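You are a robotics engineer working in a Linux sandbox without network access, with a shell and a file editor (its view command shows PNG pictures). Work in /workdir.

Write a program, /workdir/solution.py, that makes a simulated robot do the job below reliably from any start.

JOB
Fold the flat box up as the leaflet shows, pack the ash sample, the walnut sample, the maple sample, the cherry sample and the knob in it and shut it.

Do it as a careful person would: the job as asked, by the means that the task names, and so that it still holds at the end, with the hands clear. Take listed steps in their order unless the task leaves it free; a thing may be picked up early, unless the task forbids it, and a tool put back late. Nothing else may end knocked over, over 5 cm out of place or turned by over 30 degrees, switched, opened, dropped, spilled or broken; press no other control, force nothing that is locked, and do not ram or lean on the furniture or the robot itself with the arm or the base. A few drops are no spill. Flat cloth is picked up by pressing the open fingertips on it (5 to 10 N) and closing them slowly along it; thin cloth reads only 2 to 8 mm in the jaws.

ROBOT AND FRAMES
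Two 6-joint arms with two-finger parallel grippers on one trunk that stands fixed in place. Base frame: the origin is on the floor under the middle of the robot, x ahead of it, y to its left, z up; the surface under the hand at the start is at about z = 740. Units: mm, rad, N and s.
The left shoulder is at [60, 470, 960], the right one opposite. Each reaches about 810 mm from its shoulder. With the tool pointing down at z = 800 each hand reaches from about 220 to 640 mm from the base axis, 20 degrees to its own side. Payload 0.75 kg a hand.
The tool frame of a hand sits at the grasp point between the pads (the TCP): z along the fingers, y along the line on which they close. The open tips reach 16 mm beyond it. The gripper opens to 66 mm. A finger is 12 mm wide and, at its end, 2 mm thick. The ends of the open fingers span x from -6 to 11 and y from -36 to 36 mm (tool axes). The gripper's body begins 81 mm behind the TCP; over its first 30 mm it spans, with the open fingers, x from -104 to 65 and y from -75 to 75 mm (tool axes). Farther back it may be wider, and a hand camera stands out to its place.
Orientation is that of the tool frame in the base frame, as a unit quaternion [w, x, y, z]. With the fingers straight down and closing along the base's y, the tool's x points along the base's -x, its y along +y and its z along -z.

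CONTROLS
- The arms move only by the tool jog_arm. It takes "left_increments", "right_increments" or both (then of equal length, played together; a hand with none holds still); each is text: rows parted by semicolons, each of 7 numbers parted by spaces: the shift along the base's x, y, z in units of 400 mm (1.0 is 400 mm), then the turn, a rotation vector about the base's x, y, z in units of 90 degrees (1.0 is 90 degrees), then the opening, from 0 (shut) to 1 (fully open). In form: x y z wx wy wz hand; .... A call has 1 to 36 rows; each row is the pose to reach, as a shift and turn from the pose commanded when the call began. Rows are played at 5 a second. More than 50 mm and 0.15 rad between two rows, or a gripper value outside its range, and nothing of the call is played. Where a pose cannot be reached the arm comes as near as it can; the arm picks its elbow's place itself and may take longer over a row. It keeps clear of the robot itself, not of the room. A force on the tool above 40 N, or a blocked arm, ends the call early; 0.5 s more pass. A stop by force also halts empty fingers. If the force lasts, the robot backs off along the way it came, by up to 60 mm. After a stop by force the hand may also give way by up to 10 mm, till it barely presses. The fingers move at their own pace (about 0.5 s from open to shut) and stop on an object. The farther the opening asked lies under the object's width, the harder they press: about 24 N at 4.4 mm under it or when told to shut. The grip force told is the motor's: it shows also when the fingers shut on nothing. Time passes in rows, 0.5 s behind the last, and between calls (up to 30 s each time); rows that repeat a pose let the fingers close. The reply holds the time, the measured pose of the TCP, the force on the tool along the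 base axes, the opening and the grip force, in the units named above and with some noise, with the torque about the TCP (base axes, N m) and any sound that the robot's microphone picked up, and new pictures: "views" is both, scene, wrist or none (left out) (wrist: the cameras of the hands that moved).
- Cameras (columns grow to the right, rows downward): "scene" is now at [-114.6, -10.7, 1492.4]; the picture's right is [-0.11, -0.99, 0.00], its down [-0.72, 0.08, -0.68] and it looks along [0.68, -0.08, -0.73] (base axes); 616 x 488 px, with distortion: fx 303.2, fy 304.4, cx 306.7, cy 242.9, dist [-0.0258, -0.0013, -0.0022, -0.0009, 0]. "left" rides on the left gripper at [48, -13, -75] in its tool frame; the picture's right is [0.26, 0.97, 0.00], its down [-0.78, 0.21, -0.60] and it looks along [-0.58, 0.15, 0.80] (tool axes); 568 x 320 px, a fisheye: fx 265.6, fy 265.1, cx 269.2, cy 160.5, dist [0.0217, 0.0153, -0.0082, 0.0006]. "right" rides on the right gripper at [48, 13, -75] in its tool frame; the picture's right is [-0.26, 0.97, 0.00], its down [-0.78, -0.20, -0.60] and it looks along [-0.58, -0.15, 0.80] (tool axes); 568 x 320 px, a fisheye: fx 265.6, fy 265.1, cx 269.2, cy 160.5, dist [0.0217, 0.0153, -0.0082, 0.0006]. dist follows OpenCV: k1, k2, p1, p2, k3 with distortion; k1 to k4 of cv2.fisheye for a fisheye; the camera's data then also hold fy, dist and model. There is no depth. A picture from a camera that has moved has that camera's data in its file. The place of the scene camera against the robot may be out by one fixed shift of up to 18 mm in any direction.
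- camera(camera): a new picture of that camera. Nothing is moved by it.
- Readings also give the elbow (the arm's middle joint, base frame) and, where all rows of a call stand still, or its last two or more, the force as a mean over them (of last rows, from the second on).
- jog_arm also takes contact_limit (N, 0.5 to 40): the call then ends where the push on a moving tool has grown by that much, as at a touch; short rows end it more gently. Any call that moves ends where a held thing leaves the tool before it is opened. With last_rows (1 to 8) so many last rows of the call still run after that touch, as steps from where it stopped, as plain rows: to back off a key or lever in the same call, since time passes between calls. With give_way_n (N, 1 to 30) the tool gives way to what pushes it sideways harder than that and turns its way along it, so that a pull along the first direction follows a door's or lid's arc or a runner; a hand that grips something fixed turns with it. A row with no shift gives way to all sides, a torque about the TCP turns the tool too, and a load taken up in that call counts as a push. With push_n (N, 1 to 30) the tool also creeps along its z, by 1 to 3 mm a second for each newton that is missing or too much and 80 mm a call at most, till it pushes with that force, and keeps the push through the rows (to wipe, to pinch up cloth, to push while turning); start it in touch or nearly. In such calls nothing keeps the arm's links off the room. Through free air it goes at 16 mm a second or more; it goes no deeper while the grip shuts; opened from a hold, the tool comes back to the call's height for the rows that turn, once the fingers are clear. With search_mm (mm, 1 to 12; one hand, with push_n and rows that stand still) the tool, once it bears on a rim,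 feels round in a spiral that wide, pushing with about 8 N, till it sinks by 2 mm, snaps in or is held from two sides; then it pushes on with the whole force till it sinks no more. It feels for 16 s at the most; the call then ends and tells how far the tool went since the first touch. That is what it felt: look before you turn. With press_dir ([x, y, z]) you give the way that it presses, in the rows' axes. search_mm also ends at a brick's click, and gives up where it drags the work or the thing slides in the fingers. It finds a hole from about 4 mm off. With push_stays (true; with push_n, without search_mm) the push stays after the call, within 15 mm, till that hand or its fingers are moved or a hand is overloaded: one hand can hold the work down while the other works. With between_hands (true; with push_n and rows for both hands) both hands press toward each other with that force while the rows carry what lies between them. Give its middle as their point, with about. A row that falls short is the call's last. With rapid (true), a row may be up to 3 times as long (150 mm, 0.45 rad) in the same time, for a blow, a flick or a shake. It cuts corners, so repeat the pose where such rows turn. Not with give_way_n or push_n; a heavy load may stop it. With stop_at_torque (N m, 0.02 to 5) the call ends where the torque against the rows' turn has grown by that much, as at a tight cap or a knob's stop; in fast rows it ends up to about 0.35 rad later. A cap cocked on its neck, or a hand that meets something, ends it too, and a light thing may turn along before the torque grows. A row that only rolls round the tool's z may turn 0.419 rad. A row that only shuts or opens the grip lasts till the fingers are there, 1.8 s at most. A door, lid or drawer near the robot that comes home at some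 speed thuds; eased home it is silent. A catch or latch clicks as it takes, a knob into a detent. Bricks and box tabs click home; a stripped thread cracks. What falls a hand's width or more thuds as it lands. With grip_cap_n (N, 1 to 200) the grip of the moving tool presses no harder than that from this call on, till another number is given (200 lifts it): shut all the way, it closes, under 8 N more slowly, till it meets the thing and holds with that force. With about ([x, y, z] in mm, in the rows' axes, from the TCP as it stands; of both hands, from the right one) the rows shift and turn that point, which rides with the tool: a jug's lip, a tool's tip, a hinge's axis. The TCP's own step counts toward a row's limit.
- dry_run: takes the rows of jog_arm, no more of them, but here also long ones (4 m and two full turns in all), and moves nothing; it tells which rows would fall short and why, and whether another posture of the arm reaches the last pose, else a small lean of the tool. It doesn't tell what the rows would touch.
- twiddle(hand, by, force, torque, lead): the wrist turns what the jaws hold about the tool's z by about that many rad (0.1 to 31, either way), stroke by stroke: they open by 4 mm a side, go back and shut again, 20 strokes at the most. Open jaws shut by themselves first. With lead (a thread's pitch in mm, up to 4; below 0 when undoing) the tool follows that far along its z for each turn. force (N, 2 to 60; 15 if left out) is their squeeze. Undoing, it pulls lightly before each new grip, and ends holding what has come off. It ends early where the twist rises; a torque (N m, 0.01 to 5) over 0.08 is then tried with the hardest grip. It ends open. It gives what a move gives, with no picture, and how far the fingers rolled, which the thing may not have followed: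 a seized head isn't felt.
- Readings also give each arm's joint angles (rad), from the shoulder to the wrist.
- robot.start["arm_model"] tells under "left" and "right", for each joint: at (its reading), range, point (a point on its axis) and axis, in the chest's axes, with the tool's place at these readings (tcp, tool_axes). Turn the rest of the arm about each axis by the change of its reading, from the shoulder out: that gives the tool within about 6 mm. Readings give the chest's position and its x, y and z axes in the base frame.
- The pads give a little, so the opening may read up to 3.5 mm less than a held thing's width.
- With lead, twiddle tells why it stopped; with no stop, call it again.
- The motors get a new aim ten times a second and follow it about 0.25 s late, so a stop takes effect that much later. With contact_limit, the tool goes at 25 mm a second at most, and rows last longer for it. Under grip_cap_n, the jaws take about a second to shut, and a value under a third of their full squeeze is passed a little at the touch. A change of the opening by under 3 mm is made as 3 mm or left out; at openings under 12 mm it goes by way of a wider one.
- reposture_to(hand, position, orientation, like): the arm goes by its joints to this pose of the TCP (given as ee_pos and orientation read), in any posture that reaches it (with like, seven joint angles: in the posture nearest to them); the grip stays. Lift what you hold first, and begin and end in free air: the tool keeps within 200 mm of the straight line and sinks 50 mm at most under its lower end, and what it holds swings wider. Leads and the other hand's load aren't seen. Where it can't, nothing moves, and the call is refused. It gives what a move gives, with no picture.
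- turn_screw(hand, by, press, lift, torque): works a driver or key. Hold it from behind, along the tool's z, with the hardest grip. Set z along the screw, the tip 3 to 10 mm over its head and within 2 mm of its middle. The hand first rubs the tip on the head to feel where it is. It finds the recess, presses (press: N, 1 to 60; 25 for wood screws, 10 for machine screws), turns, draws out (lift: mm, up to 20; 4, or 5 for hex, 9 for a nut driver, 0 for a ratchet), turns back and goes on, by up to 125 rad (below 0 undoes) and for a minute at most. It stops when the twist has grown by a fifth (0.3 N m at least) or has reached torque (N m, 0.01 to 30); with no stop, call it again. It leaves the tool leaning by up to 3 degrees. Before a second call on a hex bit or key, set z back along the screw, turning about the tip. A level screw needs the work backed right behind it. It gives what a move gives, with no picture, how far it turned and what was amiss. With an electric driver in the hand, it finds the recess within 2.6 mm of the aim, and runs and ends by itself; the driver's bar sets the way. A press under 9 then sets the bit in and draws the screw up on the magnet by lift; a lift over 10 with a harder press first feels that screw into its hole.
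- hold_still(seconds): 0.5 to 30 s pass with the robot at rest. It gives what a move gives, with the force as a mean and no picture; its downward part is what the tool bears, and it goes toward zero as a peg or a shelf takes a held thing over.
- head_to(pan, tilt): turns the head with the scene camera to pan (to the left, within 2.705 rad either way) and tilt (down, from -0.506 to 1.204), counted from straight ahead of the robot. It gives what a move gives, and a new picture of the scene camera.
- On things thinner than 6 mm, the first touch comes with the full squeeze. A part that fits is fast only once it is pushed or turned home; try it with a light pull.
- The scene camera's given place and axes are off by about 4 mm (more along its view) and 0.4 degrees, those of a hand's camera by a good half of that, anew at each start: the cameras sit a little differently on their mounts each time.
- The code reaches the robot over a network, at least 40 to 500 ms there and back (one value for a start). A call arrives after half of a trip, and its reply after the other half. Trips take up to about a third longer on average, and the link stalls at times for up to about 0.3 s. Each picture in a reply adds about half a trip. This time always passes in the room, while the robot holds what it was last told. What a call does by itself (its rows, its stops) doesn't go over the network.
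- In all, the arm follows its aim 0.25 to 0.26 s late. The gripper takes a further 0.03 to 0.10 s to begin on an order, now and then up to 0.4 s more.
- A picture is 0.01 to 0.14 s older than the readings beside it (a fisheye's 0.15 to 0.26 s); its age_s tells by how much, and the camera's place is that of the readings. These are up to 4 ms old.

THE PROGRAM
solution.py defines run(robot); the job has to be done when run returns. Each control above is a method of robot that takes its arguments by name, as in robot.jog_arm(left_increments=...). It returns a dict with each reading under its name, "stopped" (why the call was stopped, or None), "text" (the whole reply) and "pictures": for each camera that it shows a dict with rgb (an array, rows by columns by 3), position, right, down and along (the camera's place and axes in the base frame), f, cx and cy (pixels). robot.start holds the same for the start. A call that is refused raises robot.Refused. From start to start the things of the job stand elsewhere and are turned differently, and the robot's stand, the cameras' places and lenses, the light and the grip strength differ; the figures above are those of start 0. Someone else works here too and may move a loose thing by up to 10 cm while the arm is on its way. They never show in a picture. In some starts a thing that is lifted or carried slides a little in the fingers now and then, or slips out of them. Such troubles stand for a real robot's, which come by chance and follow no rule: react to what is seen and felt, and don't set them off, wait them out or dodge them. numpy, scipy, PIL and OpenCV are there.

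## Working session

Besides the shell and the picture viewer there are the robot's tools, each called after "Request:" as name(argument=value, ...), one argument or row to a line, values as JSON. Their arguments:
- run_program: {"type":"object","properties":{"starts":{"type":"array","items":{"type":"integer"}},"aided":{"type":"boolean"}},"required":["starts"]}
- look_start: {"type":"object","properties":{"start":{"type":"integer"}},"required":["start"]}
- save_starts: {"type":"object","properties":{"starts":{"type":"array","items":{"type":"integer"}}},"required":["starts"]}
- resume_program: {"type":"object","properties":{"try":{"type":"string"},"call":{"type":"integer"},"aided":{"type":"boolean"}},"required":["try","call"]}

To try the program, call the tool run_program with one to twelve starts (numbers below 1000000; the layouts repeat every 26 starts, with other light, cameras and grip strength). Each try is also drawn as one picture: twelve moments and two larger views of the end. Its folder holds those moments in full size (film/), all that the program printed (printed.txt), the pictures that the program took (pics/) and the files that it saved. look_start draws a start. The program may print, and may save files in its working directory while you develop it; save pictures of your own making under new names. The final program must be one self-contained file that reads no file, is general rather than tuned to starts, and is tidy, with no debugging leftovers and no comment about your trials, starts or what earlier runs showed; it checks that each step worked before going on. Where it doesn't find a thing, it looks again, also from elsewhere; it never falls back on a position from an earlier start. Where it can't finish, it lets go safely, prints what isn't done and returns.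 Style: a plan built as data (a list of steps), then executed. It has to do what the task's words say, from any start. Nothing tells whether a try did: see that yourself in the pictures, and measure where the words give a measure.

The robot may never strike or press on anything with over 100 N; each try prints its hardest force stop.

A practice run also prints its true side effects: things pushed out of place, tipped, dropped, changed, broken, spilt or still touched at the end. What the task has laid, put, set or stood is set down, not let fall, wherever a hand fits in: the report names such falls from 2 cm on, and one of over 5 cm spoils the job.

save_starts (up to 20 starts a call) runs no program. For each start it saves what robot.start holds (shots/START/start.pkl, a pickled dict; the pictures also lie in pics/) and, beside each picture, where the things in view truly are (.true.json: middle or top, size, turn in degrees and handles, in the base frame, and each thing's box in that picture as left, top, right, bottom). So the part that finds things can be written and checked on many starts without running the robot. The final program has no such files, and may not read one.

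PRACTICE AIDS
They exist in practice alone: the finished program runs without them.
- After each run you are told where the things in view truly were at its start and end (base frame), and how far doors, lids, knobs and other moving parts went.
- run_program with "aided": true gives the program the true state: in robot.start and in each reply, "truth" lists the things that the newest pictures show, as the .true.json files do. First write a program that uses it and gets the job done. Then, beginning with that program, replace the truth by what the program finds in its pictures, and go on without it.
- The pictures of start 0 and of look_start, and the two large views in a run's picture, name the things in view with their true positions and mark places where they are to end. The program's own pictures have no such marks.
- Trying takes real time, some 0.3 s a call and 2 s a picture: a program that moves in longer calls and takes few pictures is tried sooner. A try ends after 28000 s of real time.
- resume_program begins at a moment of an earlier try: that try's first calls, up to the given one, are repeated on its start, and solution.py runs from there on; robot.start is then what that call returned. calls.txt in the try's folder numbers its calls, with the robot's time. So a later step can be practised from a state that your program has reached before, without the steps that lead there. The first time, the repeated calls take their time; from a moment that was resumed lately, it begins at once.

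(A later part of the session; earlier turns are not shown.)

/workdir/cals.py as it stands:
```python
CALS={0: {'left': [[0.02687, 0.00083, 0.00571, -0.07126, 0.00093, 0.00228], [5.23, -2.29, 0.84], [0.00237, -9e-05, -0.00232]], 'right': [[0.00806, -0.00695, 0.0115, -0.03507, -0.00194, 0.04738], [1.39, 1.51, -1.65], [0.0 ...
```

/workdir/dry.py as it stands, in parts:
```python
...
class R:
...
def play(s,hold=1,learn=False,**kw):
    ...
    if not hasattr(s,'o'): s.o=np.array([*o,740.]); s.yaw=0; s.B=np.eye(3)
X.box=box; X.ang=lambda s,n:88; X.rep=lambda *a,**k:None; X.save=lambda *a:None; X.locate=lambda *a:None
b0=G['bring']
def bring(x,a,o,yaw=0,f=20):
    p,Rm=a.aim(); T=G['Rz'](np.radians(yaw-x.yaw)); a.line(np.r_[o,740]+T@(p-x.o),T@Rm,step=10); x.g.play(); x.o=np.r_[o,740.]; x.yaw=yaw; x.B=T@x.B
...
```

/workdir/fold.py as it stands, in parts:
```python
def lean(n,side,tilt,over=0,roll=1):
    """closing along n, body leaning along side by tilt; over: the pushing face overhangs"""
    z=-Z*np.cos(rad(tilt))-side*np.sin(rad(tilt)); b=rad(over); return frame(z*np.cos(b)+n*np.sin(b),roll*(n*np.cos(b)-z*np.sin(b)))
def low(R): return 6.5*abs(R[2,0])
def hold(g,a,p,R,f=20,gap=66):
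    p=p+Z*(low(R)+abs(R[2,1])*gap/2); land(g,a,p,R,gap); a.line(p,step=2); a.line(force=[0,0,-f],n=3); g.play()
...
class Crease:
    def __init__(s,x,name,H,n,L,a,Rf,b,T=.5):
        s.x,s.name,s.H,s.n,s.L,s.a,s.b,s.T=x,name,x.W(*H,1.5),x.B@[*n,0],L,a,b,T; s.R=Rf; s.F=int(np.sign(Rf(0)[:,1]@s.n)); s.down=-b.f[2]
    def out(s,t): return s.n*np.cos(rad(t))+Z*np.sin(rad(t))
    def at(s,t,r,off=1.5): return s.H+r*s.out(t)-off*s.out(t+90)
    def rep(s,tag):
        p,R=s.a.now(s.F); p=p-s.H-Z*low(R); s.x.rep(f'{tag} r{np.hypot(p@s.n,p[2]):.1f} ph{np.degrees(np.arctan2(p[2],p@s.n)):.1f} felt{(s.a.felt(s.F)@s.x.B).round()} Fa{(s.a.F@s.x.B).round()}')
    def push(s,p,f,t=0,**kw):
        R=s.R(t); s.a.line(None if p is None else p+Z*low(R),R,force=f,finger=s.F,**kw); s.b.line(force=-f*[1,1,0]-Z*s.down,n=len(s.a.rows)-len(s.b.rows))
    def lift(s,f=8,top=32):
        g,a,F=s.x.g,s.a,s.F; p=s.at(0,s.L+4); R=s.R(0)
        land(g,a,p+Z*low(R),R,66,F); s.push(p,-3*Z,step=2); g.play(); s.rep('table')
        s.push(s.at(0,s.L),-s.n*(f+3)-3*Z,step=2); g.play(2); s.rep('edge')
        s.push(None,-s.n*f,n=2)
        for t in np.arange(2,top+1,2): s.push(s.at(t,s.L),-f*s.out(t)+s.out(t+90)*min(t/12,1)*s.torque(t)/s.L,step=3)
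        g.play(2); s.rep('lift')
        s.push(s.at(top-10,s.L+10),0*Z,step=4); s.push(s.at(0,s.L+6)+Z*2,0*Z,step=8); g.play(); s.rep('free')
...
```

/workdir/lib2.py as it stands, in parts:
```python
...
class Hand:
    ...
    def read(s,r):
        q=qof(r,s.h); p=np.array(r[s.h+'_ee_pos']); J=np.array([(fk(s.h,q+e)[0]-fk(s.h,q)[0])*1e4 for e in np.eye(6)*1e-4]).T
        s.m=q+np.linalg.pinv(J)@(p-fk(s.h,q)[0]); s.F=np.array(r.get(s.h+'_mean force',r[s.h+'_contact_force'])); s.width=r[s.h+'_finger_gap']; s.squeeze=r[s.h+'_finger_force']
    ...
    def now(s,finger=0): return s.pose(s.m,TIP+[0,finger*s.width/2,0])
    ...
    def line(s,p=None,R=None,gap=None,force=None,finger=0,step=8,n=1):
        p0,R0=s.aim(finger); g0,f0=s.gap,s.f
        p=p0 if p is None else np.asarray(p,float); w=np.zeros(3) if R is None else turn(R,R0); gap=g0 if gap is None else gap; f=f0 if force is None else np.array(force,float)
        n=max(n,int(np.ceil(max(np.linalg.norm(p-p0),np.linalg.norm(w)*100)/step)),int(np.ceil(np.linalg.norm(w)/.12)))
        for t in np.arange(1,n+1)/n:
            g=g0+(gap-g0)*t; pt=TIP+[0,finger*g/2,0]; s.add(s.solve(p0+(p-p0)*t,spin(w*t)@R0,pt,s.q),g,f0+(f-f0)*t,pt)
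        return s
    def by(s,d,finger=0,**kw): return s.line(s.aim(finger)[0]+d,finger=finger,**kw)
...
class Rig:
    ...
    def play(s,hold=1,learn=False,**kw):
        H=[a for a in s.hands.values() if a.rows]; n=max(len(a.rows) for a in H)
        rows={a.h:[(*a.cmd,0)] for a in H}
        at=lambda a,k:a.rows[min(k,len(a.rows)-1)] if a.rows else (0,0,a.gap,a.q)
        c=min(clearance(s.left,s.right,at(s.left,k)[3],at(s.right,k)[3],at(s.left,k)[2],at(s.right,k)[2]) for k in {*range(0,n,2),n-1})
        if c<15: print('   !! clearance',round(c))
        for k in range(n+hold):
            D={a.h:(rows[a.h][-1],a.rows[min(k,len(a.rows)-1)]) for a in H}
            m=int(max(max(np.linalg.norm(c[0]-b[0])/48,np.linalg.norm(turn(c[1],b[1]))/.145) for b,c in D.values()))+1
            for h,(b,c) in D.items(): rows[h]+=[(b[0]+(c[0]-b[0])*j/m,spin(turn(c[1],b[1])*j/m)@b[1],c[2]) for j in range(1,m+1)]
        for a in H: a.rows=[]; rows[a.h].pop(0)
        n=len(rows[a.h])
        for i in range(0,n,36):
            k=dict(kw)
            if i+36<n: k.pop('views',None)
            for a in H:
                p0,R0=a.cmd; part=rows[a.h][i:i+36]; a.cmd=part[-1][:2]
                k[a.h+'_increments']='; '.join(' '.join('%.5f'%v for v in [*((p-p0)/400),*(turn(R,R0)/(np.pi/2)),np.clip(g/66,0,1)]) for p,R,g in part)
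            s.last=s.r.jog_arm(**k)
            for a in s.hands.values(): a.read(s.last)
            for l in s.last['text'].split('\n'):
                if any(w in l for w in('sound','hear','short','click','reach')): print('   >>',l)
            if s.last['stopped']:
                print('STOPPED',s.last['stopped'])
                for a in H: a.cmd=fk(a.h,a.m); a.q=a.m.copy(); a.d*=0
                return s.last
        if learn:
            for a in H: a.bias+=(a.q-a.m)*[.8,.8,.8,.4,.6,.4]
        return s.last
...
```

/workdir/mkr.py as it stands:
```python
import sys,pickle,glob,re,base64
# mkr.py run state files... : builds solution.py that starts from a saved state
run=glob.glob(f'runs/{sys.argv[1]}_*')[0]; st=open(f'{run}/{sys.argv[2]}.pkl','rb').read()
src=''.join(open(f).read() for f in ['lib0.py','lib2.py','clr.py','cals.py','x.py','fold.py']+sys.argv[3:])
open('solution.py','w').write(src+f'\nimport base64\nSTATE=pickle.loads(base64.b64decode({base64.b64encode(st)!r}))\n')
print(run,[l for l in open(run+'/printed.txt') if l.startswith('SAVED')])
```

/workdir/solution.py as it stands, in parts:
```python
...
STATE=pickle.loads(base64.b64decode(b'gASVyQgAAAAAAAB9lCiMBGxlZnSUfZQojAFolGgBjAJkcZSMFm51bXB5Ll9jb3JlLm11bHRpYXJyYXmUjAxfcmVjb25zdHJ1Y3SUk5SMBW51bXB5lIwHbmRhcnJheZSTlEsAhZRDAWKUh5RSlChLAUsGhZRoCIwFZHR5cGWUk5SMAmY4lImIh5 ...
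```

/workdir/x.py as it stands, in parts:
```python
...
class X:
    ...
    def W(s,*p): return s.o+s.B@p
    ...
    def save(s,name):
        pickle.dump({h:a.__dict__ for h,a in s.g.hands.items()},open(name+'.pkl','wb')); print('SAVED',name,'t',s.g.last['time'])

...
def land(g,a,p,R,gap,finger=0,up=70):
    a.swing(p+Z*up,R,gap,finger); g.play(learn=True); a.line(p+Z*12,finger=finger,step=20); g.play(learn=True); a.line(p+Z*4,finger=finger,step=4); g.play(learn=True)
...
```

View /workdir/runs/023_start21/film.png

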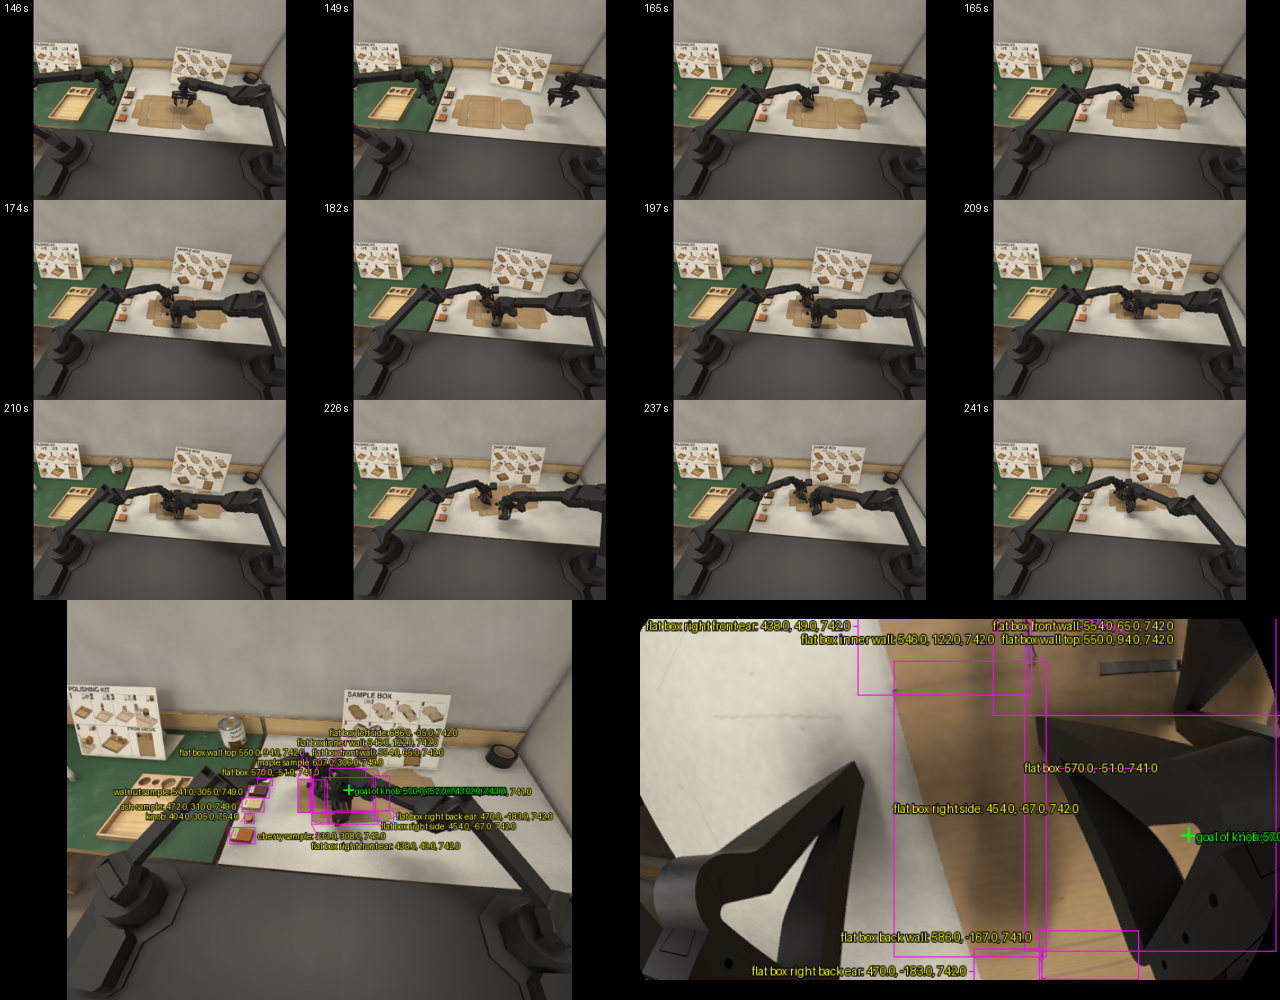

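```bash
cd /workdir
python3 - <<'E'
s=open('fold.py').read()
i=s.index('    def lift(s')
s=s[:i]+'''    def radius(s): p,R=s.a.now(s.F); p=p-s.H-Z*low(R); return np.hypot(p@s.n,p[2])
    def lift(s,f=7,stages=((1,2,3),(4.5,6,8),(10,12,14))):
        g,a,F=s.x.g,s.a,s.F; p=s.at(0,s.L+4); R=s.R(0); s.f=f
        land(g,a,p+Z*low(R),R,66,F,40); s.push(p,-3*Z,step=2); g.play()
        s.push(s.at(0,s.L),-s.n*(f+3)-3*Z,step=2); g.play(2); s.Le=L=s.radius(); s.rep('edge')
        for T in stages:
            for t in T: s.push(s.at(t,L),-f*s.out(t)+s.out(t+90)*min(t/12,1)*s.torque(t)/s.L,step=3)
            g.play(1)
            if s.radius()<L-6: s.rep('slipped'); return False
        s.rep('lifted'); return True
    def torque(s,t): return 1000*s.T*(.4*t+7.2)/43
    def bend(s,angles,grip=11,rep=True):
        g,a,F=s.x.g,s.a,s.F; extra=0
        for t in angles:
            r=s.L-np.interp(t,[45,90],[0,grip]); rad_f=np.interp(t,[30,60],[s.f,0]); off=np.interp(t,[0,40,90],[1.5,4,1.5])
            f=s.out(t+90)*(s.torque(t)/r*min(t/20,1)+extra)-s.out(t)*rad_f
            s.push(s.at(t,r,off),f,t,step=4,gap=np.interp(t,[90,130],[66,30])); g.play()
            if rep: s.rep(f'bend{t}')
    def free(s,t0,t1):
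        for t in np.linspace(t0,t1,8)[1:]: s.push(s.at(t,s.L-10,3),s.a.f*(.6 if t>t1 else 0),t,step=6,gap=np.interp(t,[90,130],[66,30]))
        s.x.g.play(2); s.rep('free')
'''
open('fold.py','w').write(s)
s=open('lib2.py').read()
s=s.replace("if c<15: print('   !! clearance',round(c))","if c<12: print('   !! clearance',round(c))\n        if c<2: raise RuntimeError('clearance')")
open('lib2.py','w').write(s)
E
cat > e10.py <<'E'
def run(robot):
    x=X(robot,21,STATE); g=x.g; r=g.right; l=g.left; U,V=x.B[:,0],x.B[:,1]
    hold(g,l,x.W(45,20,3),lean(U,V,38,0,1)); bring(x,l,(435,-55)); U,V=x.B[:,0],x.B[:,1]; x.save('s2')
    s=Crease(x,'Ns',(-91.5,((l.now()[0]-x.o)@V)-15),(-1,0),51,r,lambda t:lean(-U,-V,np.interp(t,[15,70],[0,30]),-3,-1),l)
    if not s.lift(): return
    s.bend([20,30,40,50,60,70,80,90]); s.free(90,25)
    s.bend([50,70,80,90],rep=False); s.rep('again'); s.free(90,25)
    s.bend([50,70,80,90],rep=False); s.rep('again'); g.last=robot.hold_still(seconds=30); s.rep('held'); s.free(90,25); g.last=robot.hold_still(seconds=30); s.rep('rested')
    s.bend([50,70,90,100,110,120,130,140,150,160]); s.free(160,60); x.save('s3')
E
python3 mkr.py 017 s1 e10.py; sed -i 's/X.rep=lambda/G["Crease"].rep=lambda *a:None; X.rep=lambda/' dry.py; python3 dry.py 2>&1 | uniq -c | head -30
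```

```text
runs/017_start21 ['SAVED s1 t 148.6\n']
      1 dry ok
```

Request:
resume_program(
  try="runs/017_start21",
  call=65,
  aided=true,
)

```text
start 21: the program ran to its end; ended at 298 s after 50 calls; force stops 0; side effects: sample box is still touched; picture: runs/024_start21/film.png
truly, at the start (base frame, mm): flat box middle [431.0, -215.0, 741.0], turned -179.0 degrees; ash sample middle [331.0, 35.0, 749.0], turned -56.0 degrees; flat box inside top [432.0, -216.0, 743.0], turned -179.0 degrees; walnut sample middle [426.0, 51.0, 749.0], turned -94.0 degrees; maple sample middle [598.0, 55.0, 749.0], turned -74.0 degrees; cherry sample middle [415.0, 126.0, 749.0], turned -91.0 degrees; knob middle [515.0, 127.0, 754.0], turned -86.0 degrees; flat box right front ear middle [313.0, -98.0, 741.0], turned to -0.0 degrees (shut 90.0, open 0.0); flat box front wall middle [430.0, -97.0, 741.0], turned to -0.0 degrees (shut 90.0, open 0.0); flat box wall top middle [430.0, -68.0, 741.0], turned to -0.0 degrees (shut 90.0, open 0.0); flat box right side middle [314.0, -216.0, 741.0], turned to 0.0 degrees (shut 90.0, open 0.0); flat box inner wall middle [429.0, -40.0, 741.0], turned to -0.0 degrees (shut 90.0, open 0.0); flat box left front ear middle [547.0, -96.0, 741.0], turned to -0.0 degrees (shut 90.0, open 0.0); flat box right back ear middle [316.0, -333.0, 741.0], turned to 0.0 degrees (shut 90.0, open 0.0); flat box left side middle [549.0, -213.0, 741.0], turned to 0.0 degrees (shut 90.0, open 0.0); flat box back wall middle [433.0, -332.0, 741.0], turned to -0.0 degrees (shut 90.0, open 0.0)
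truly, at the end (base frame, mm): flat box middle [429.0, -55.0, 741.0], turned -179.0 degrees; ash sample middle [472.0, 310.0, 749.0], turned -180.0 degrees; flat box inside top [429.0, -57.0, 743.0], turned -179.0 degrees; walnut sample middle [541.0, 305.0, 749.0], turned 179.0 degrees; maple sample middle [607.0, 306.0, 749.0], turned 179.0 degrees; cherry sample middle [333.0, 308.0, 749.0], turned 179.0 degrees; knob middle [404.0, 305.0, 754.0], turned -139.0 degrees; flat box right side middle [315.0, -57.0, 752.0], turned to 24.9 degrees (shut 90.0, open 0.0); flat box left side middle [547.0, -53.0, 742.0], turned to 0.0 degrees (shut 90.0, open 0.0); flat box front wall middle [427.0, 62.0, 742.0], turned to 0.1 degrees (shut 90.0, open 0.0); flat box left front ear middle [544.0, 65.0, 742.0], turned to 0.0 degrees (shut 90.0, open 0.0); flat box right back ear middle [317.0, -174.0, 752.0], turned to 0.0 degrees (shut 90.0, open 0.0); flat box wall top middle [427.0, 91.0, 742.0], turned to 0.0 degrees (shut 90.0, open 0.0); flat box back wall middle [432.0, -172.0, 741.0], turned to 0.0 degrees (shut 90.0, open 0.0); flat box right front ear middle [313.0, 60.0, 752.0], turned to 0.0 degrees (shut 90.0, open 0.0); flat box inner wall middle [426.0, 119.0, 742.0], turned to -0.0 degrees (shut 90.0, open 0.0)
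truly, parts that move: flat box right front ear turns from 90 (shut) to 0 (open) degrees: -0 at the start, -0 to -0 on the way, 0 at the end; flat box front wall turns from 90 (shut) to 0 (open) degrees: -0 at the start, -0 to 0.1 on the way, 0.1 at the end; flat box wall top turns from 90 (shut) to 0 (open) degrees: -0 at the start, -0 to -0 on the way, 0 at the end; flat box right side turns from 90 (shut) to 0 (open) degrees: 0 at the start, 0 to 67.3 on the way, 24.9 at the end; flat box inner wall turns from 90 (shut) to 0 (open) degrees: -0 at the start, -0 to -0 on the way, -0 at the end; flat box left front ear turns from 90 (shut) to 0 (open) degrees: -0 at the start, -0 to -0 on the way, 0 at the end; flat box right back ear turns from 90 (shut) to 0 (open) degrees: 0 at the start, 0 to 0 on the way, 0 at the end; flat box left side turns from 90 (shut) to 0 (open) degrees: 0 at the start, 0 to 0 on the way, 0 at the end
SAVED s2 t 164.3
edge r50.0 ph-2.1 felt[10.  1. -4.] Fa[-21.  -2.   6.] box [437, -56, 741] -179  
lifted r50.0 ph5.6 felt[ 7. -1.  7.] Fa[-13.   1.  -5.] box [437, -56, 741] -179  Ns=8
bend20 r49.8 ph12.3 felt[ 7. -1.  5.] Fa[-10.   6.  -5.] box [437, -56, 741] -179  Ns=14
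bend30 r49.5 ph25.0 felt[8. 0. 1.] Fa[-11.   4.  -0.] box [437, -56, 741] -179  Ns=27
bend40 r49.4 ph41.4 felt[ 7.  2. -3.] Fa[-10.   2.   2.] box [438, -56, 741] -179  Ns=43
bend50 r49.4 ph67.8 felt[ 4.  3. -7.] Fa[-2.  3.  3.] box [438, -56, 741] -179  Ns=67
bend60 r50.2 ph96.6 felt[-0.  2. -3.] Fa[ 3.  4. -3.] box [437, -56, 741] -179  Ns=32
bend70 r58.3 ph112.7 felt[ 1.  5. -6.] Fa[ 3.  3. -2.] box [436, -55, 741] -179  Ns=32
bend80 r64.7 ph125.3 felt[ 1.  5. -6.] Fa[-3. -2.  0.] box [436, -55, 741] -179  Ns=32
bend90 r70.4 ph135.9 felt[ 2.  6. -6.] Fa[-2. -2.  2.] box [435, -55, 741] -179  Ns=32
free r35.8 ph29.6 felt[-1.  0. -3.] Fa[-2. -4.  2.] box [435, -55, 741] -179  Ns=28
again r70.9 ph135.6 felt[ 2.  6. -7.] Fa[-3. -3.  1.] box [434, -55, 741] -179  Ns=26
free r36.5 ph27.9 felt[-1.  1. -2.] Fa[-3. -4.  1.] box [434, -55, 741] -179  Ns=26
again r71.0 ph135.7 felt[ 2.  6. -7.] Fa[-3. -3.  2.] box [433, -55, 741] -179  Ns=25
held r71.0 ph135.7 felt[ 2.  6. -7.] Fa[-3. -3.  2.] box [431, -55, 741] -179  Ns=25
free r36.6 ph27.9 felt[-1.  1. -3.] Fa[-2. -4.  1.] box [431, -55, 741] -179  Ns=25
rested r36.6 ph27.9 felt[-1.  1. -3.] Fa[-2. -4.  1.] box [432, -55, 741] -179  Ns=25
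bend50 r42.7 ph85.9 felt[-1.  1. -2.] Fa[ 3.  3. -1.] box [432, -55, 741] -179  Ns=25
bend70 r56.6 ph112.2 felt[ 0.  4. -4.] Fa[ 3.  3. -3.] box [432, -55, 741] -179  Ns=25
bend90 r70.5 ph135.1 felt[ 3.  7. -8.] Fa[-4. -3.  1.] box [432, -55, 741] -179  Ns=25
bend100 r74.9 ph142.2 felt[ 3.  7. -7.] Fa[-3. -2.  0.] box [430, -55, 741] -179  Ns=25
bend110 r77.8 ph148.8 felt[ 2.  6. -7.] Fa[-2. -2.  2.] box [430, -55, 741] -179  Ns=25
bend120 r77.8 ph154.9 felt[ 2.  6. -6.] Fa[-3. -2.  1.] box [430, -55, 741] -179  Ns=25
bend130 r78.6 ph161.0 felt[ 1.  5. -6.] Fa[-1. -0.  1.] box [429, -55, 741] -179  Ns=25
bend140 r72.3 ph168.7 felt[ 3.  7. -7.] Fa[-2. -3.  2.] box [429, -55, 741] -179  Ns=25
bend150 r67.7 ph177.1 felt[ 2.  6. -7.] Fa[-3. -3.  2.] box [429, -55, 741] -179  Ns=25
bend160 r67.3 ph-180.0 felt[  3.  10. -14.] Fa[-4. -9. 14.] box [429, -55, 741] -179  Ns=25
free r39.8 ph65.6 felt[-2. -0. -1.] Fa[-2. -2.  1.] box [429, -55, 741] -179  Ns=25
SAVED s3 t 298.2
```

```bash
cd /workdir && sed -i 's|def torque(s,t): return 1000\*s.T\*(.4\*t+7.2)/43|def torque(s,t): return 1000*s.T|; s|a,Rf,b,T=.5)|a,Rf,b,T=.1)|' fold.py && cat > e10.py <<'E'
def run(robot):
    x=X(robot,21,STATE); g=x.g; r=g.right; l=g.left; U,V=x.B[:,0],x.B[:,1]
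    l.line(force=[0,0,-20],n=1)
    s=Crease(x,'Ns',(-91.5,((l.now()[0]-x.o)@V)-15),(-1,0),51,r,lambda t:lean(-U,-V,np.interp(t,[15,70],[0,30]),-3,-1),l)
    if not s.lift(): return
    s.bend([20,30,40,50,60,70,80,90]); s.free(90,25)
    s.bend([50,70,80,90],rep=False); s.rep('again'); s.free(90,25)
    s.bend([50,70,80,90],rep=False); s.rep('again'); g.last=robot.hold_still(seconds=30); s.rep('held'); s.free(90,25); g.last=robot.hold_still(seconds=30); s.rep('rested')
    s.bend([50,70,90,100,110,120,130,140,150,160]); s.free(160,60); x.save('s3')
E
python3 mkr.py 024 s2 e10.py; grep -n "164\.[0-9]" runs/024_start21/calls.txt | cut -c1-120; sed -n 64,78p runs/024_start21/calls.txt | cut -c1-100
```

```text
runs/024_start21 ['SAVED s2 t 164.3\n', 'SAVED s3 t 298.2\n']
74:74 164.3 s jog_arm
75:75 164.6 s camera
64 145.9 s jog_arm
65 148.6 s jog_arm
66 148.8 s camera
67 151.9 s jog_arm
68 153.5 s jog_arm
69 154.8 s jog_arm
70 156.9 s jog_arm
71 160.3 s jog_arm
72 161.6 s jog_arm
73 163.0 s jog_arm
74 164.3 s jog_arm
75 164.6 s camera
76 168.2 s jog_arm
77 169.6 s jog_arm
78 171.1 s jog_arm
```

```bash
cd /workdir && cat > mkr.py <<'E'
import sys,pickle,glob,re,base64
# mkr.py run state files... : builds solution.py that starts from a saved state
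run=glob.glob(f'runs/{sys.argv[1]}_*')[0]; st=open(f'{run}/{sys.argv[2]}.pkl','rb').read()
src=''.join(open(f).read() for f in ['lib0.py','lib2.py','clr.py','cals.py','x.py','fold.py']+sys.argv[3:])
open('solution.py','w').write(src+f'\nimport base64\nSTATE=pickle.loads(base64.b64decode({base64.b64encode(st)!r}))\n')
t=[l.split()[3] for l in open(run+'/printed.txt') if l.startswith('SAVED '+sys.argv[2])][-1]
print(run,[l.strip() for l in open(run+'/calls.txt') if l.split()[1]==t])
E
python3 mkr.py 024 s2 e10.py
```

```text
runs/024_start21 ['74 164.3 s jog_arm']
```

Request:
resume_program(
  try="runs/024_start21",
  call=74,
  aided=true,
)

```text
start 21: the program ran to its end; ended at 298 s after 41 calls; force stops 0; side effects: sample box is still touched; picture: runs/025_start21/film.png
truly, at the start (base frame, mm): flat box middle [431.0, -215.0, 741.0], turned -179.0 degrees; ash sample middle [331.0, 35.0, 749.0], turned -56.0 degrees; flat box inside top [432.0, -216.0, 743.0], turned -179.0 degrees; walnut sample middle [426.0, 51.0, 749.0], turned -94.0 degrees; maple sample middle [598.0, 55.0, 749.0], turned -74.0 degrees; cherry sample middle [415.0, 126.0, 749.0], turned -91.0 degrees; knob middle [515.0, 127.0, 754.0], turned -86.0 degrees; flat box right front ear middle [313.0, -98.0, 741.0], turned to -0.0 degrees (shut 90.0, open 0.0); flat box front wall middle [430.0, -97.0, 741.0], turned to -0.0 degrees (shut 90.0, open 0.0); flat box wall top middle [430.0, -68.0, 741.0], turned to -0.0 degrees (shut 90.0, open 0.0); flat box right side middle [314.0, -216.0, 741.0], turned to 0.0 degrees (shut 90.0, open 0.0); flat box inner wall middle [429.0, -40.0, 741.0], turned to -0.0 degrees (shut 90.0, open 0.0); flat box left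 front ear middle [547.0, -96.0, 741.0], turned to -0.0 degrees (shut 90.0, open 0.0); flat box right back ear middle [316.0, -333.0, 741.0], turned to 0.0 degrees (shut 90.0, open 0.0); flat box left side middle [549.0, -213.0, 741.0], turned to 0.0 degrees (shut 90.0, open 0.0); flat box back wall middle [433.0, -332.0, 741.0], turned to -0.0 degrees (shut 90.0, open 0.0)
truly, at the end (base frame, mm): flat box middle [437.0, -54.0, 741.0], turned -179.0 degrees; ash sample middle [472.0, 310.0, 749.0], turned -180.0 degrees; flat box inside top [437.0, -56.0, 743.0], turned -179.0 degrees; walnut sample middle [541.0, 305.0, 749.0], turned 179.0 degrees; maple sample middle [607.0, 306.0, 749.0], turned 179.0 degrees; cherry sample middle [333.0, 308.0, 749.0], turned 179.0 degrees; knob middle [404.0, 305.0, 754.0], turned -139.0 degrees; flat box right side middle [320.0, -57.0, 744.0], turned to 4.9 degrees (shut 90.0, open 0.0); flat box left side middle [554.0, -52.0, 742.0], turned to 0.0 degrees (shut 90.0, open 0.0); flat box front wall middle [434.0, 63.0, 742.0], turned to 0.0 degrees (shut 90.0, open 0.0); flat box left front ear middle [551.0, 66.0, 742.0], turned to 0.0 degrees (shut 90.0, open 0.0); flat box right back ear middle [323.0, -173.0, 744.0], turned to 0.0 degrees (shut 90.0, open 0.0); flat box wall top middle [434.0, 92.0, 742.0], turned to 0.0 degrees (shut 90.0, open 0.0); flat box right front ear middle [317.0, 61.0, 744.0], turned to 0.0 degrees (shut 90.0, open 0.0); flat box back wall middle [439.0, -171.0, 741.0], turned to 0.0 degrees (shut 90.0, open 0.0); flat box inner wall middle [433.0, 120.0, 742.0], turned to -0.0 degrees (shut 90.0, open 0.0)
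truly, parts that move: flat box right front ear turns from 90 (shut) to 0 (open) degrees: -0 at the start, -0 to -0 on the way, 0 at the end; flat box front wall turns from 90 (shut) to 0 (open) degrees: -0 at the start, -0 to -0 on the way, 0 at the end; flat box wall top turns from 90 (shut) to 0 (open) degrees: -0 at the start, -0 to -0 on the way, 0 at the end; flat box right side turns from 90 (shut) to 0 (open) degrees: 0 at the start, 0 to 18.2 on the way, 4.9 at the end; flat box inner wall turns from 90 (shut) to 0 (open) degrees: -0 at the start, -0 to -0 on the way, -0 at the end; flat box left front ear turns from 90 (shut) to 0 (open) degrees: -0 at the start, -0 to -0 on the way, 0 at the end; flat box right back ear turns from 90 (shut) to 0 (open) degrees: 0 at the start, 0 to 0 on the way, 0 at the end; flat box left side turns from 90 (shut) to 0 (open) degrees: 0 at the start, 0 to 0 on the way, 0 at the end
edge r49.9 ph-2.1 felt[10.  0. -3.] Fa[-20.  -1.   5.] box [437, -56, 741] -179  
lifted r50.0 ph4.4 felt[ 6. -3.  8.] Fa[-12.   2.  -3.] box [437, -56, 741] -179  Ns=7
bend20 r49.9 ph8.7 felt[ 5. -3.  8.] Fa[-8.  7. -4.] box [437, -56, 741] -179  Ns=11
bend30 r49.9 ph16.0 felt[ 5. -4.  9.] Fa[-9.  7. -5.] box [437, -56, 741] -179  Ns=18
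bend40 r32.1 ph62.2 felt[-2. -1.  2.] Fa[ 4.  4. -3.] box [437, -55, 741] -179  Ns=5
bend50 r41.3 ph61.4 felt[-2. -1.  1.] Fa[ 3.  3. -2.] box [437, -55, 741] -179  Ns=5
bend60 r44.3 ph71.5 felt[-2. -2.  2.] Fa[ 2.  4. -2.] box [437, -55, 741] -179  Ns=5
bend70 r43.1 ph82.8 felt[-2. -2.  3.] Fa[ 3.  3. -2.] box [437, -55, 741] -179  Ns=5
bend80 r44.9 ph94.2 felt[-1. -1.  0.] Fa[-3. -2.  1.] box [437, -55, 741] -179  Ns=5
bend90 r44.9 ph104.8 felt[-0.  1. -2.] Fa[-3. -2.  1.] box [437, -55, 741] -179  Ns=5
free r37.7 ph25.5 felt[-1. -0. -1.] Fa[-3. -4.  1.] box [437, -55, 741] -179  Ns=5
again r44.7 ph106.6 felt[-1. -0. -0.] Fa[-4. -3.  1.] box [437, -55, 741] -179  Ns=5
free r36.6 ph23.8 felt[-2. -2.  2.] Fa[-2. -4.  1.] box [437, -55, 741] -179  Ns=5
again r44.5 ph105.6 felt[-1.  0. -1.] Fa[-3. -3.  1.] box [437, -55, 741] -179  Ns=5
held r44.5 ph105.6 felt[-1.  0. -1.] Fa[-3. -3.  1.] box [437, -55, 741] -179  Ns=5
free r36.8 ph25.2 felt[-2. -2.  1.] Fa[-2. -4.  1.] box [437, -55, 741] -179  Ns=5
rested r36.8 ph25.2 felt[-2. -2.  1.] Fa[-2. -4.  1.] box [437, -54, 741] -179  Ns=5
bend50 r41.2 ph61.8 felt[-2. -1.  1.] Fa[ 3.  4. -2.] box [437, -54, 741] -179  Ns=5
bend70 r44.0 ph83.6 felt[-2. -2.  2.] Fa[ 3.  3. -3.] box [437, -54, 741] -179  Ns=5
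bend90 r44.1 ph105.0 felt[-1. -0. -0.] Fa[-4. -2.  1.] box [437, -54, 741] -179  Ns=5
bend100 r44.6 ph113.4 felt[-1. -1.  1.] Fa[-4. -2.  1.] box [437, -54, 741] -179  Ns=5
bend110 r45.2 ph122.7 felt[-2. -1.  1.] Fa[-3. -2.  2.] box [437, -54, 741] -179  Ns=5
bend120 r47.3 ph130.4 felt[-2. -2.  1.] Fa[-3. -2.  1.] box [437, -54, 741] -179  Ns=5
bend130 r48.2 ph138.2 felt[-2. -2.  1.] Fa[-3. -2.  2.] box [437, -54, 741] -179  Ns=5
bend140 r47.4 ph147.1 felt[-3. -2.  2.] Fa[-2. -2.  1.] box [437, -54, 741] -179  Ns=5
bend150 r46.0 ph154.6 felt[-2. -1.  1.] Fa[-3. -3.  0.] box [437, -54, 741] -179  Ns=5
bend160 r45.3 ph162.7 felt[-2. -1.  0.] Fa[-3. -2.  2.] box [437, -54, 741] -179  Ns=5
free r39.0 ph60.7 felt[-2. -2.  2.] Fa[-2. -3.  0.] box [437, -54, 741] -179  Ns=5
SAVED s3 t 297.5
```

```bash
cd /workdir && python3 - <<'E'
s=open('fold.py').read()
i=s.index('    def radius(s')
s=s[:i]+'''    def tip(s): p,R=s.a.now(s.F); p=p-s.H-Z*low(R); return np.array([p@s.n,p[2]])
    def force(s,t):
        ft=1000*s.T/s.L*np.clip((t-s.rest)/12,0,1); return ft*s.out(t+90)-s.out(t)*np.clip(ft/np.tan(rad(np.clip(t,1,90)))+np.interp(t,[30,70],[7,0]),0,s.f)
    def lift(s,f=7,stages=((1,2,3),(4.5,6,8),(10,12,14),(17,20,23),(26,29,32),(35,38,41))):
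        g,a,F=s.x.g,s.a,s.F; p=s.at(0,s.L+4); R=s.R(0); s.f=f; s.rest=0; s.most=0
        land(g,a,p+Z*low(R),R,66,F,40); s.push(p,-3*Z,step=2); g.play()
        s.push(s.at(0,s.L),-s.n*(f+3)-3*Z,step=2); g.play(2); e=s.tip(); s.rep('edge'); s.H=s.H+s.n*(e[0]+.7-s.L)+Z*(e[1]+1.5)*.5
        for T in stages:
            for t in T: s.push(s.at(t,s.L-.7),s.force(t),step=3)
            g.play(1); e=s.tip(); s.rep('lift')
            if np.hypot(*e)<s.L-5: s.rep('slipped'); break
            s.most=np.degrees(np.arctan2(e[1]+1.5,e[0]))
            if s.most>30: break
        s.rest=max(0,.6*(s.most-12)); s.push(s.at(s.most,s.L+8),0*Z,step=4); s.push(s.at(0,s.L+8)+Z*2,0*Z,step=6); g.play(); s.rep('back')
        return s.most>25
    def point(s,t):
        d=s.L*np.sin(rad(s.rest))-1
        if t<=90: return s.at(t,s.L)-Z*d
        return s.at(t,s.L-d)
    def angle(s):
        e=s.tip()
        return np.degrees(np.arccos(min(1,(e[0]-1.5)/s.L))) if e[0]>1.5 else np.degrees(np.arctan2(e[1],e[0])+np.arcsin(1.5/np.hypot(*e)))%360
    def bend(s,angles,rep=True,t0=None):
        g,a,F=s.x.g,s.a,s.F; t0=s.rest if t0 is None else t0
        for t1 in angles:
            for t in np.linspace(t0,t1,int(abs(t1-t0)/5)+2)[1:]: s.push(s.point(t),s.force(t),t,step=4,gap=np.interp(t,[90,130],[66,30]))
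            g.play(); t0=t1; est=s.angle()
            if t1>45: s.T+=np.clip(rad(t1-est)*s.L*.25*s.L/1000,-.05,.05)
            if rep: s.rep(f'bend{t1} est{est:.0f} T{s.T:.2f}')
    def free(s,t0,t1):
        for t in np.linspace(t0,t1,10)[1:]: s.push(s.point(t),s.a.f*(.6 if t>t1 else 0),t,step=6,gap=np.interp(t,[90,130],[66,30]))
        s.x.g.play(2); s.rep('free')
'''
s=s.replace('b,T=.1)','b,T=.18)')
open('fold.py','w').write(s)
E
cat > e10.py <<'E'
def run(robot):
    x=X(robot,21,STATE); g=x.g; r=g.right; l=g.left; U,V=x.B[:,0],x.B[:,1]
    s=Crease(x,'Ns',(-91.5,((l.now()[0]-x.o)@V)-15),(-1,0),51,r,lambda t:lean(-U,-V,np.interp(t,[50,90],[0,30]),-3,-1),l)
    if not s.lift(): return
    s.bend([s.rest+1,25,35,45,55,65,75,85,90,90]); s.free(90,25)
    s.bend([50,70,80,90],rep=False,t0=25); s.bend([90],t0=90); s.free(90,25)
    s.bend([50,70,80,90],rep=False,t0=25); s.bend([90],t0=90); g.last=robot.hold_still(seconds=30); s.rep('held'); s.free(90,25); g.last=robot.hold_still(seconds=30); s.rep('rested')
    s.bend([50,70,90,105,120,135,150,160],t0=25); s.free(160,60); x.save('s3')
E
python3 mkr.py 024 s2 e10.py; python3 dry.py 435,-55 2>&1 | uniq -c | head -30
```

```text
runs/024_start21 ['74 164.3 s jog_arm']
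      1 dry ok
```

Request:
resume_program(
  try="runs/024_start21",
  call=74,
  aided=true,
)

```text
start 21: the program ran to its end; ended at 322 s after 47 calls; force stops 0; side effects: sample box is still touched; picture: runs/026_start21/film.png
truly, at the start (base frame, mm): flat box middle [431.0, -215.0, 741.0], turned -179.0 degrees; ash sample middle [331.0, 35.0, 749.0], turned -56.0 degrees; flat box inside top [432.0, -216.0, 743.0], turned -179.0 degrees; walnut sample middle [426.0, 51.0, 749.0], turned -94.0 degrees; maple sample middle [598.0, 55.0, 749.0], turned -74.0 degrees; cherry sample middle [415.0, 126.0, 749.0], turned -91.0 degrees; knob middle [515.0, 127.0, 754.0], turned -86.0 degrees; flat box right front ear middle [313.0, -98.0, 741.0], turned to -0.0 degrees (shut 90.0, open 0.0); flat box front wall middle [430.0, -97.0, 741.0], turned to -0.0 degrees (shut 90.0, open 0.0); flat box wall top middle [430.0, -68.0, 741.0], turned to -0.0 degrees (shut 90.0, open 0.0); flat box right side middle [314.0, -216.0, 741.0], turned to 0.0 degrees (shut 90.0, open 0.0); flat box inner wall middle [429.0, -40.0, 741.0], turned to -0.0 degrees (shut 90.0, open 0.0); flat box left front ear middle [547.0, -96.0, 741.0], turned to -0.0 degrees (shut 90.0, open 0.0); flat box right back ear middle [316.0, -333.0, 741.0], turned to 0.0 degrees (shut 90.0, open 0.0); flat box left side middle [549.0, -213.0, 741.0], turned to 0.0 degrees (shut 90.0, open 0.0); flat box back wall middle [433.0, -332.0, 741.0], turned to -0.0 degrees (shut 90.0, open 0.0)
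truly, at the end (base frame, mm): flat box middle [437.0, -54.0, 741.0], turned -179.0 degrees; ash sample middle [472.0, 310.0, 749.0], turned -180.0 degrees; flat box inside top [438.0, -56.0, 743.0], turned -179.0 degrees; walnut sample middle [541.0, 305.0, 749.0], turned 179.0 degrees; cherry sample middle [333.0, 308.0, 749.0], turned 179.0 degrees; knob middle [404.0, 305.0, 754.0], turned -139.0 degrees; flat box right side middle [343.0, -56.0, 767.0], turned to 82.5 degrees (shut 90.0, open 0.0); flat box left side middle [555.0, -51.0, 742.0], turned to 0.0 degrees (shut 90.0, open 0.0); flat box front wall middle [435.0, 63.0, 742.0], turned to 0.0 degrees (shut 90.0, open 0.0); flat box right back ear middle [336.0, -172.0, 765.0], turned to -20.2 degrees (shut 90.0, open 0.0); flat box left front ear middle [552.0, 66.0, 742.0], turned to 0.0 degrees (shut 90.0, open 0.0); flat box right front ear middle [330.0, 59.0, 765.0], turned to -20.3 degrees (shut 90.0, open 0.0); flat box wall top middle [434.0, 92.0, 742.0], turned to 0.0 degrees (shut 90.0, open 0.0); flat box back wall middle [440.0, -171.0, 741.0], turned to 0.0 degrees (shut 90.0, open 0.0); flat box inner wall middle [433.0, 120.0, 742.0], turned to -0.0 degrees (shut 90.0, open 0.0); flat box left back ear middle [557.0, -168.0, 742.0], turned to 0.0 degrees (shut 90.0, open 0.0)
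truly, parts that move: flat box right front ear turns from 90 (shut) to 0 (open) degrees: -0 at the start, -37.2 to -0 on the way, -20.3 at the end; flat box front wall turns from 90 (shut) to 0 (open) degrees: -0 at the start, -0 to -0 on the way, 0 at the end; flat box wall top turns from 90 (shut) to 0 (open) degrees: -0 at the start, -0 to -0 on the way, 0 at the end; flat box right side turns from 90 (shut) to 0 (open) degrees: 0 at the start, 0 to 149.7 on the way, 82.5 at the end; flat box inner wall turns from 90 (shut) to 0 (open) degrees: -0 at the start, -0 to -0 on the way, -0 at the end; flat box left front ear turns from 90 (shut) to 0 (open) degrees: -0 at the start, -0 to -0 on the way, 0 at the end; flat box right back ear turns from 90 (shut) to 0 (open) degrees: 0 at the start, -37.2 to 0 on the way, -20.2 at the end; flat box left side turns from 90 (shut) to 0 (open) degrees: 0 at the start, 0 to 0 on the way, 0 at the end
.] Fa[-16.  -3.   5.] box [437, -56, 741] -179  Ns=14
bend25 est28 T0.18 r46.8 ph6.9 felt[ 9.  3. -1.] Fa[-13.  -1.   0.] box [437, -56, 741] -179  Ns=21
bend35 est36 T0.18 r44.9 ph16.8 felt[ 9.  3. -1.] Fa[-16.  -3.   3.] box [437, -56, 741] -179  Ns=30
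bend45 est41 T0.18 r43.9 ph24.5 felt[ 9.  3. -1.] Fa[-15.  -2.   3.] box [437, -56, 741] -179  Ns=37
bend55 est71 T0.13 r32.5 ph57.0 felt[ 2. -1.  0.] Fa[-2.  7. -1.] box [437, -56, 741] -179  Ns=67
bend65 est71 T0.08 r31.7 ph56.0 felt[ 1. -2.  6.] Fa[-0.  6. -4.] box [437, -56, 741] -179  Ns=68
bend75 est75 T0.08 r33.2 ph64.0 felt[ 1. -1.  5.] Fa[ 0.  4. -4.] box [437, -56, 741] -179  Ns=73
bend85 est83 T0.10 r33.3 ph76.2 felt[ 1. -1.  4.] Fa[-0.  5. -5.] box [437, -56, 741] -179  Ns=82
bend90 est89 T0.12 r33.5 ph85.4 felt[ 1. -1.  4.] Fa[-0.  3. -4.] box [437, -56, 741] -179  Ns=88
bend90 est89 T0.13 r33.5 ph85.4 felt[ 2. -1.  4.] Fa[-1.  2. -4.] box [437, -55, 741] -179  Ns=89
free r42.8 ph12.6 felt[-0.  2. -2.] Fa[1. 1. 1.] box [437, -55, 741] -179  Ns=48
bend90 est88 T0.10 r34.6 ph84.1 felt[ 2. -0.  3.] Fa[ 1.  3. -4.] box [437, -55, 741] -179  Ns=88
free r42.4 ph11.8 felt[-1.  1. -1.] Fa[1. 1. 1.] box [437, -55, 741] -179  Ns=49
bend90 est87 T0.10 r34.6 ph83.3 felt[ 1. -1.  3.] Fa[-0.  2. -3.] box [437, -55, 741] -179  Ns=88
held r34.6 ph83.3 felt[ 1. -1.  3.] Fa[-0.  2. -3.] box [437, -55, 741] -179  Ns=88
free r42.4 ph10.3 felt[-1.  1. -0.] Fa[0. 0. 1.] box [437, -55, 741] -179  Ns=50
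rested r42.4 ph10.3 felt[-1.  1. -0.] Fa[0. 0. 1.] box [437, -54, 741] -179  Ns=50
bend50 est78 T0.05 r23.8 ph58.6 felt[0. 1. 2.] Fa[-1. -0. -3.] box [437, -54, 741] -179  Ns=72
bend70 est74 T0.01 r33.9 ph62.1 felt[-0. -0.  4.] Fa[ 2.  4. -4.] box [437, -54, 741] -179  Ns=71
bend90 est85 T0.06 r34.1 ph79.7 felt[1. 0. 3.] Fa[-0.  3. -5.] box [437, -54, 741] -179  Ns=85
bend105 est99 T0.11 r34.6 ph96.8 felt[3. 1. 0.] Fa[-8. -4.  1.] box [437, -54, 741] -179  Ns=99
bend120 est115 T0.16 r35.6 ph112.4 felt[ 5.  3. -3.] Fa[-7. -2.  2.] box [437, -54, 741] -179  Ns=114
bend135 est134 T0.16 r37.0 ph132.1 felt[ 4.  2. -4.] Fa[-8. -1.  3.] box [437, -54, 741] -179  Ns=133
bend150 est145 T0.21 r37.3 ph142.6 felt[ 6.  6. -9.] Fa[-10.  -7.  12.] box [437, -54, 741] -179  Ns=142 Nbe=-16 Nfe=-16
bend160 est152 T0.26 r37.6 ph150.1 felt[  7.   8. -13.] Fa[-12.  -9.  17.] box [437, -54, 741] -179  Ns=150 Nbe=-37 Nfe=-37
free r39.5 ph55.5 felt[ 0.  2. -3.] Fa[-3. -4.  1.] box [437, -54, 741] -179  Ns=82 Nbe=-20 Nfe=-20
SAVED s3 t 322.2
```

```bash
cd /workdir
cat > e11.py <<'E'
def run(robot):
    x=X(robot,21,STATE); g=x.g; r=g.right; l=g.left; U,V=x.B[:,0],x.B[:,1]
    s=Crease(x,'Ns',(-91.5,((l.now()[0]-x.o)@V)-25),(-1,0),51,r,lambda t:lean(-U,-V,25,0,-1),l); s.rest=15
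    r.by(Z*50,force=[0,0,0]); g.play(); r.line(s.at(100,38)+Z*40,s.R(0),gap=0); g.play(); r.line(s.at(110,38)); g.play()
    for t in (75,65,45,25,10):
        for k in np.linspace(95,t,10): r.line(s.at(k,38,-4),step=4)
        g.play(2); x.rep(f'back{t}',r)
        for k in np.linspace(t,105,10): r.line(s.at(k,38,-4),step=4)
        g.play(2); x.rep(f'free',r)
E
python3 mkr.py 026 s3 e11.py; python3 dry.py 435,-55 2>&1 | uniq -c | head -30
```

```text
runs/026_start21 ['121 322.2 s jog_arm']
      1 dry ok
```

Request:
resume_program(
  try="runs/026_start21",
  call=121,
  aided=true,
)

```text
start 21: the program ran to its end; ended at 370 s after 14 calls; force stops 0; side effects: sample box is still touched; picture: runs/027_start21/film.png
truly, at the start (base frame, mm): flat box middle [431.0, -215.0, 741.0], turned -179.0 degrees; ash sample middle [331.0, 35.0, 749.0], turned -56.0 degrees; flat box inside top [432.0, -216.0, 743.0], turned -179.0 degrees; walnut sample middle [426.0, 51.0, 749.0], turned -94.0 degrees; maple sample middle [598.0, 55.0, 749.0], turned -74.0 degrees; cherry sample middle [415.0, 126.0, 749.0], turned -91.0 degrees; knob middle [515.0, 127.0, 754.0], turned -86.0 degrees; flat box right front ear middle [313.0, -98.0, 741.0], turned to -0.0 degrees (shut 90.0, open 0.0); flat box front wall middle [430.0, -97.0, 741.0], turned to -0.0 degrees (shut 90.0, open 0.0); flat box wall top middle [430.0, -68.0, 741.0], turned to -0.0 degrees (shut 90.0, open 0.0); flat box right side middle [314.0, -216.0, 741.0], turned to 0.0 degrees (shut 90.0, open 0.0); flat box inner wall middle [429.0, -40.0, 741.0], turned to -0.0 degrees (shut 90.0, open 0.0); flat box left front ear middle [547.0, -96.0, 741.0], turned to -0.0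 degrees (shut 90.0, open 0.0); flat box right back ear middle [316.0, -333.0, 741.0], turned to 0.0 degrees (shut 90.0, open 0.0); flat box left side middle [549.0, -213.0, 741.0], turned to 0.0 degrees (shut 90.0, open 0.0); flat box back wall middle [433.0, -332.0, 741.0], turned to -0.0 degrees (shut 90.0, open 0.0)
truly, at the end (base frame, mm): flat box middle [436.0, -54.0, 741.0], turned -179.0 degrees; ash sample middle [472.0, 310.0, 749.0], turned -180.0 degrees; flat box inside top [436.0, -56.0, 743.0], turned -179.0 degrees; walnut sample middle [541.0, 305.0, 749.0], turned 179.0 degrees; cherry sample middle [333.0, 308.0, 749.0], turned 179.0 degrees; knob middle [404.0, 305.0, 754.0], turned -139.0 degrees; flat box right side middle [331.0, -55.0, 764.0], turned to 59.7 degrees (shut 90.0, open 0.0); flat box left side middle [553.0, -53.0, 742.0], turned to 0.1 degrees (shut 90.0, open 0.0); flat box front wall middle [435.0, 63.0, 742.0], turned to 0.0 degrees (shut 90.0, open 0.0); flat box right back ear middle [329.0, -171.0, 762.0], turned to -7.4 degrees (shut 90.0, open 0.0); flat box left front ear middle [552.0, 65.0, 742.0], turned to 0.0 degrees (shut 90.0, open 0.0); flat box wall top middle [434.0, 92.0, 742.0], turned to 0.0 degrees (shut 90.0, open 0.0); flat box back wall middle [437.0, -171.0, 742.0], turned to 0.0 degrees (shut 90.0, open 0.0); flat box right front ear middle [327.0, 62.0, 762.0], turned to -7.2 degrees (shut 90.0, open 0.0); flat box inner wall middle [434.0, 121.0, 742.0], turned to -0.0 degrees (shut 90.0, open 0.0); flat box left back ear middle [554.0, -170.0, 742.0], turned to 0.0 degrees (shut 90.0, open 0.0)
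truly, parts that move: flat box right front ear turns from 90 (shut) to 0 (open) degrees: -0 at the start, -37.2 to -0 on the way, -7.2 at the end; flat box front wall turns from 90 (shut) to 0 (open) degrees: -0 at the start, -0 to -0 on the way, 0 at the end; flat box wall top turns from 90 (shut) to 0 (open) degrees: -0 at the start, -0 to -0 on the way, 0 at the end; flat box right side turns from 90 (shut) to 0 (open) degrees: 0 at the start, 0 to 149.7 on the way, 59.7 at the end; flat box inner wall turns from 90 (shut) to 0 (open) degrees: -0 at the start, -0 to -0 on the way, -0 at the end; flat box left front ear turns from 90 (shut) to 0 (open) degrees: -0 at the start, -0 to -0 on the way, 0 at the end; flat box right back ear turns from 90 (shut) to 0 (open) degrees: 0 at the start, -37.2 to 0 on the way, -7.4 at the end; flat box left side turns from 90 (shut) to 0 (open) degrees: 0 at the start, 0 to 0.1 on the way, 0.1 at the end
back75 r[-92.2 -11.7  39.3] F[ 3.  3. -2.] g0.0/24.6 box [438, -54, 741] -179  Ns=79 Nbe=-20 Nfe=-20
free r[-73.  -12.7  38.2] F[-3. -2.  1.] g0.0/24.2 box [438, -54, 741] -179  Ns=79 Nbe=-20 Nfe=-20
back65 r[-94.2 -12.1  39.7] F[ 5.  3. -2.] g0.0/24.3 box [438, -54, 741] -179  Ns=77 Nbe=-20 Nfe=-20
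free r[-72.6 -12.   38.8] F[-3. -2.  1.] g0.0/23.9 box [438, -54, 741] -179  Ns=77 Nbe=-20 Nfe=-20
back45 r[-93.9 -13.2  39.8] F[9. 5. 1.] g0.0/24.1 box [437, -54, 741] -179  Ns=77 Nbe=-20 Nfe=-20
free r[-73.6 -11.9  38.8] F[-3. -3.  1.] g0.0/24.3 box [437, -54, 741] -179  Ns=77 Nbe=-20 Nfe=-20
back25 r[-93.6 -12.6  40.4] F[ 6. -3. 18.] g0.0/24.5 box [437, -54, 741] -179  Ns=76 Nbe=-20 Nfe=-20
free r[-73.3 -12.6  38.9] F[-3. -2.  2.] g0.0/23.7 box [437, -54, 741] -179  Ns=77 Nbe=-20 Nfe=-20
back10 r[-114.7   -9.7   17.5] F[ 4. -0.  7.] g0.0/24.0 box [436, -54, 741] -179  Ns=31 Nbe=-2 Nfe=-2
free r[-73.3 -11.   38. ] F[-3. -2.  1.] g0.0/24.3 box [436, -54, 741] -179  Ns=60 Nbe=-7 Nfe=-7
```

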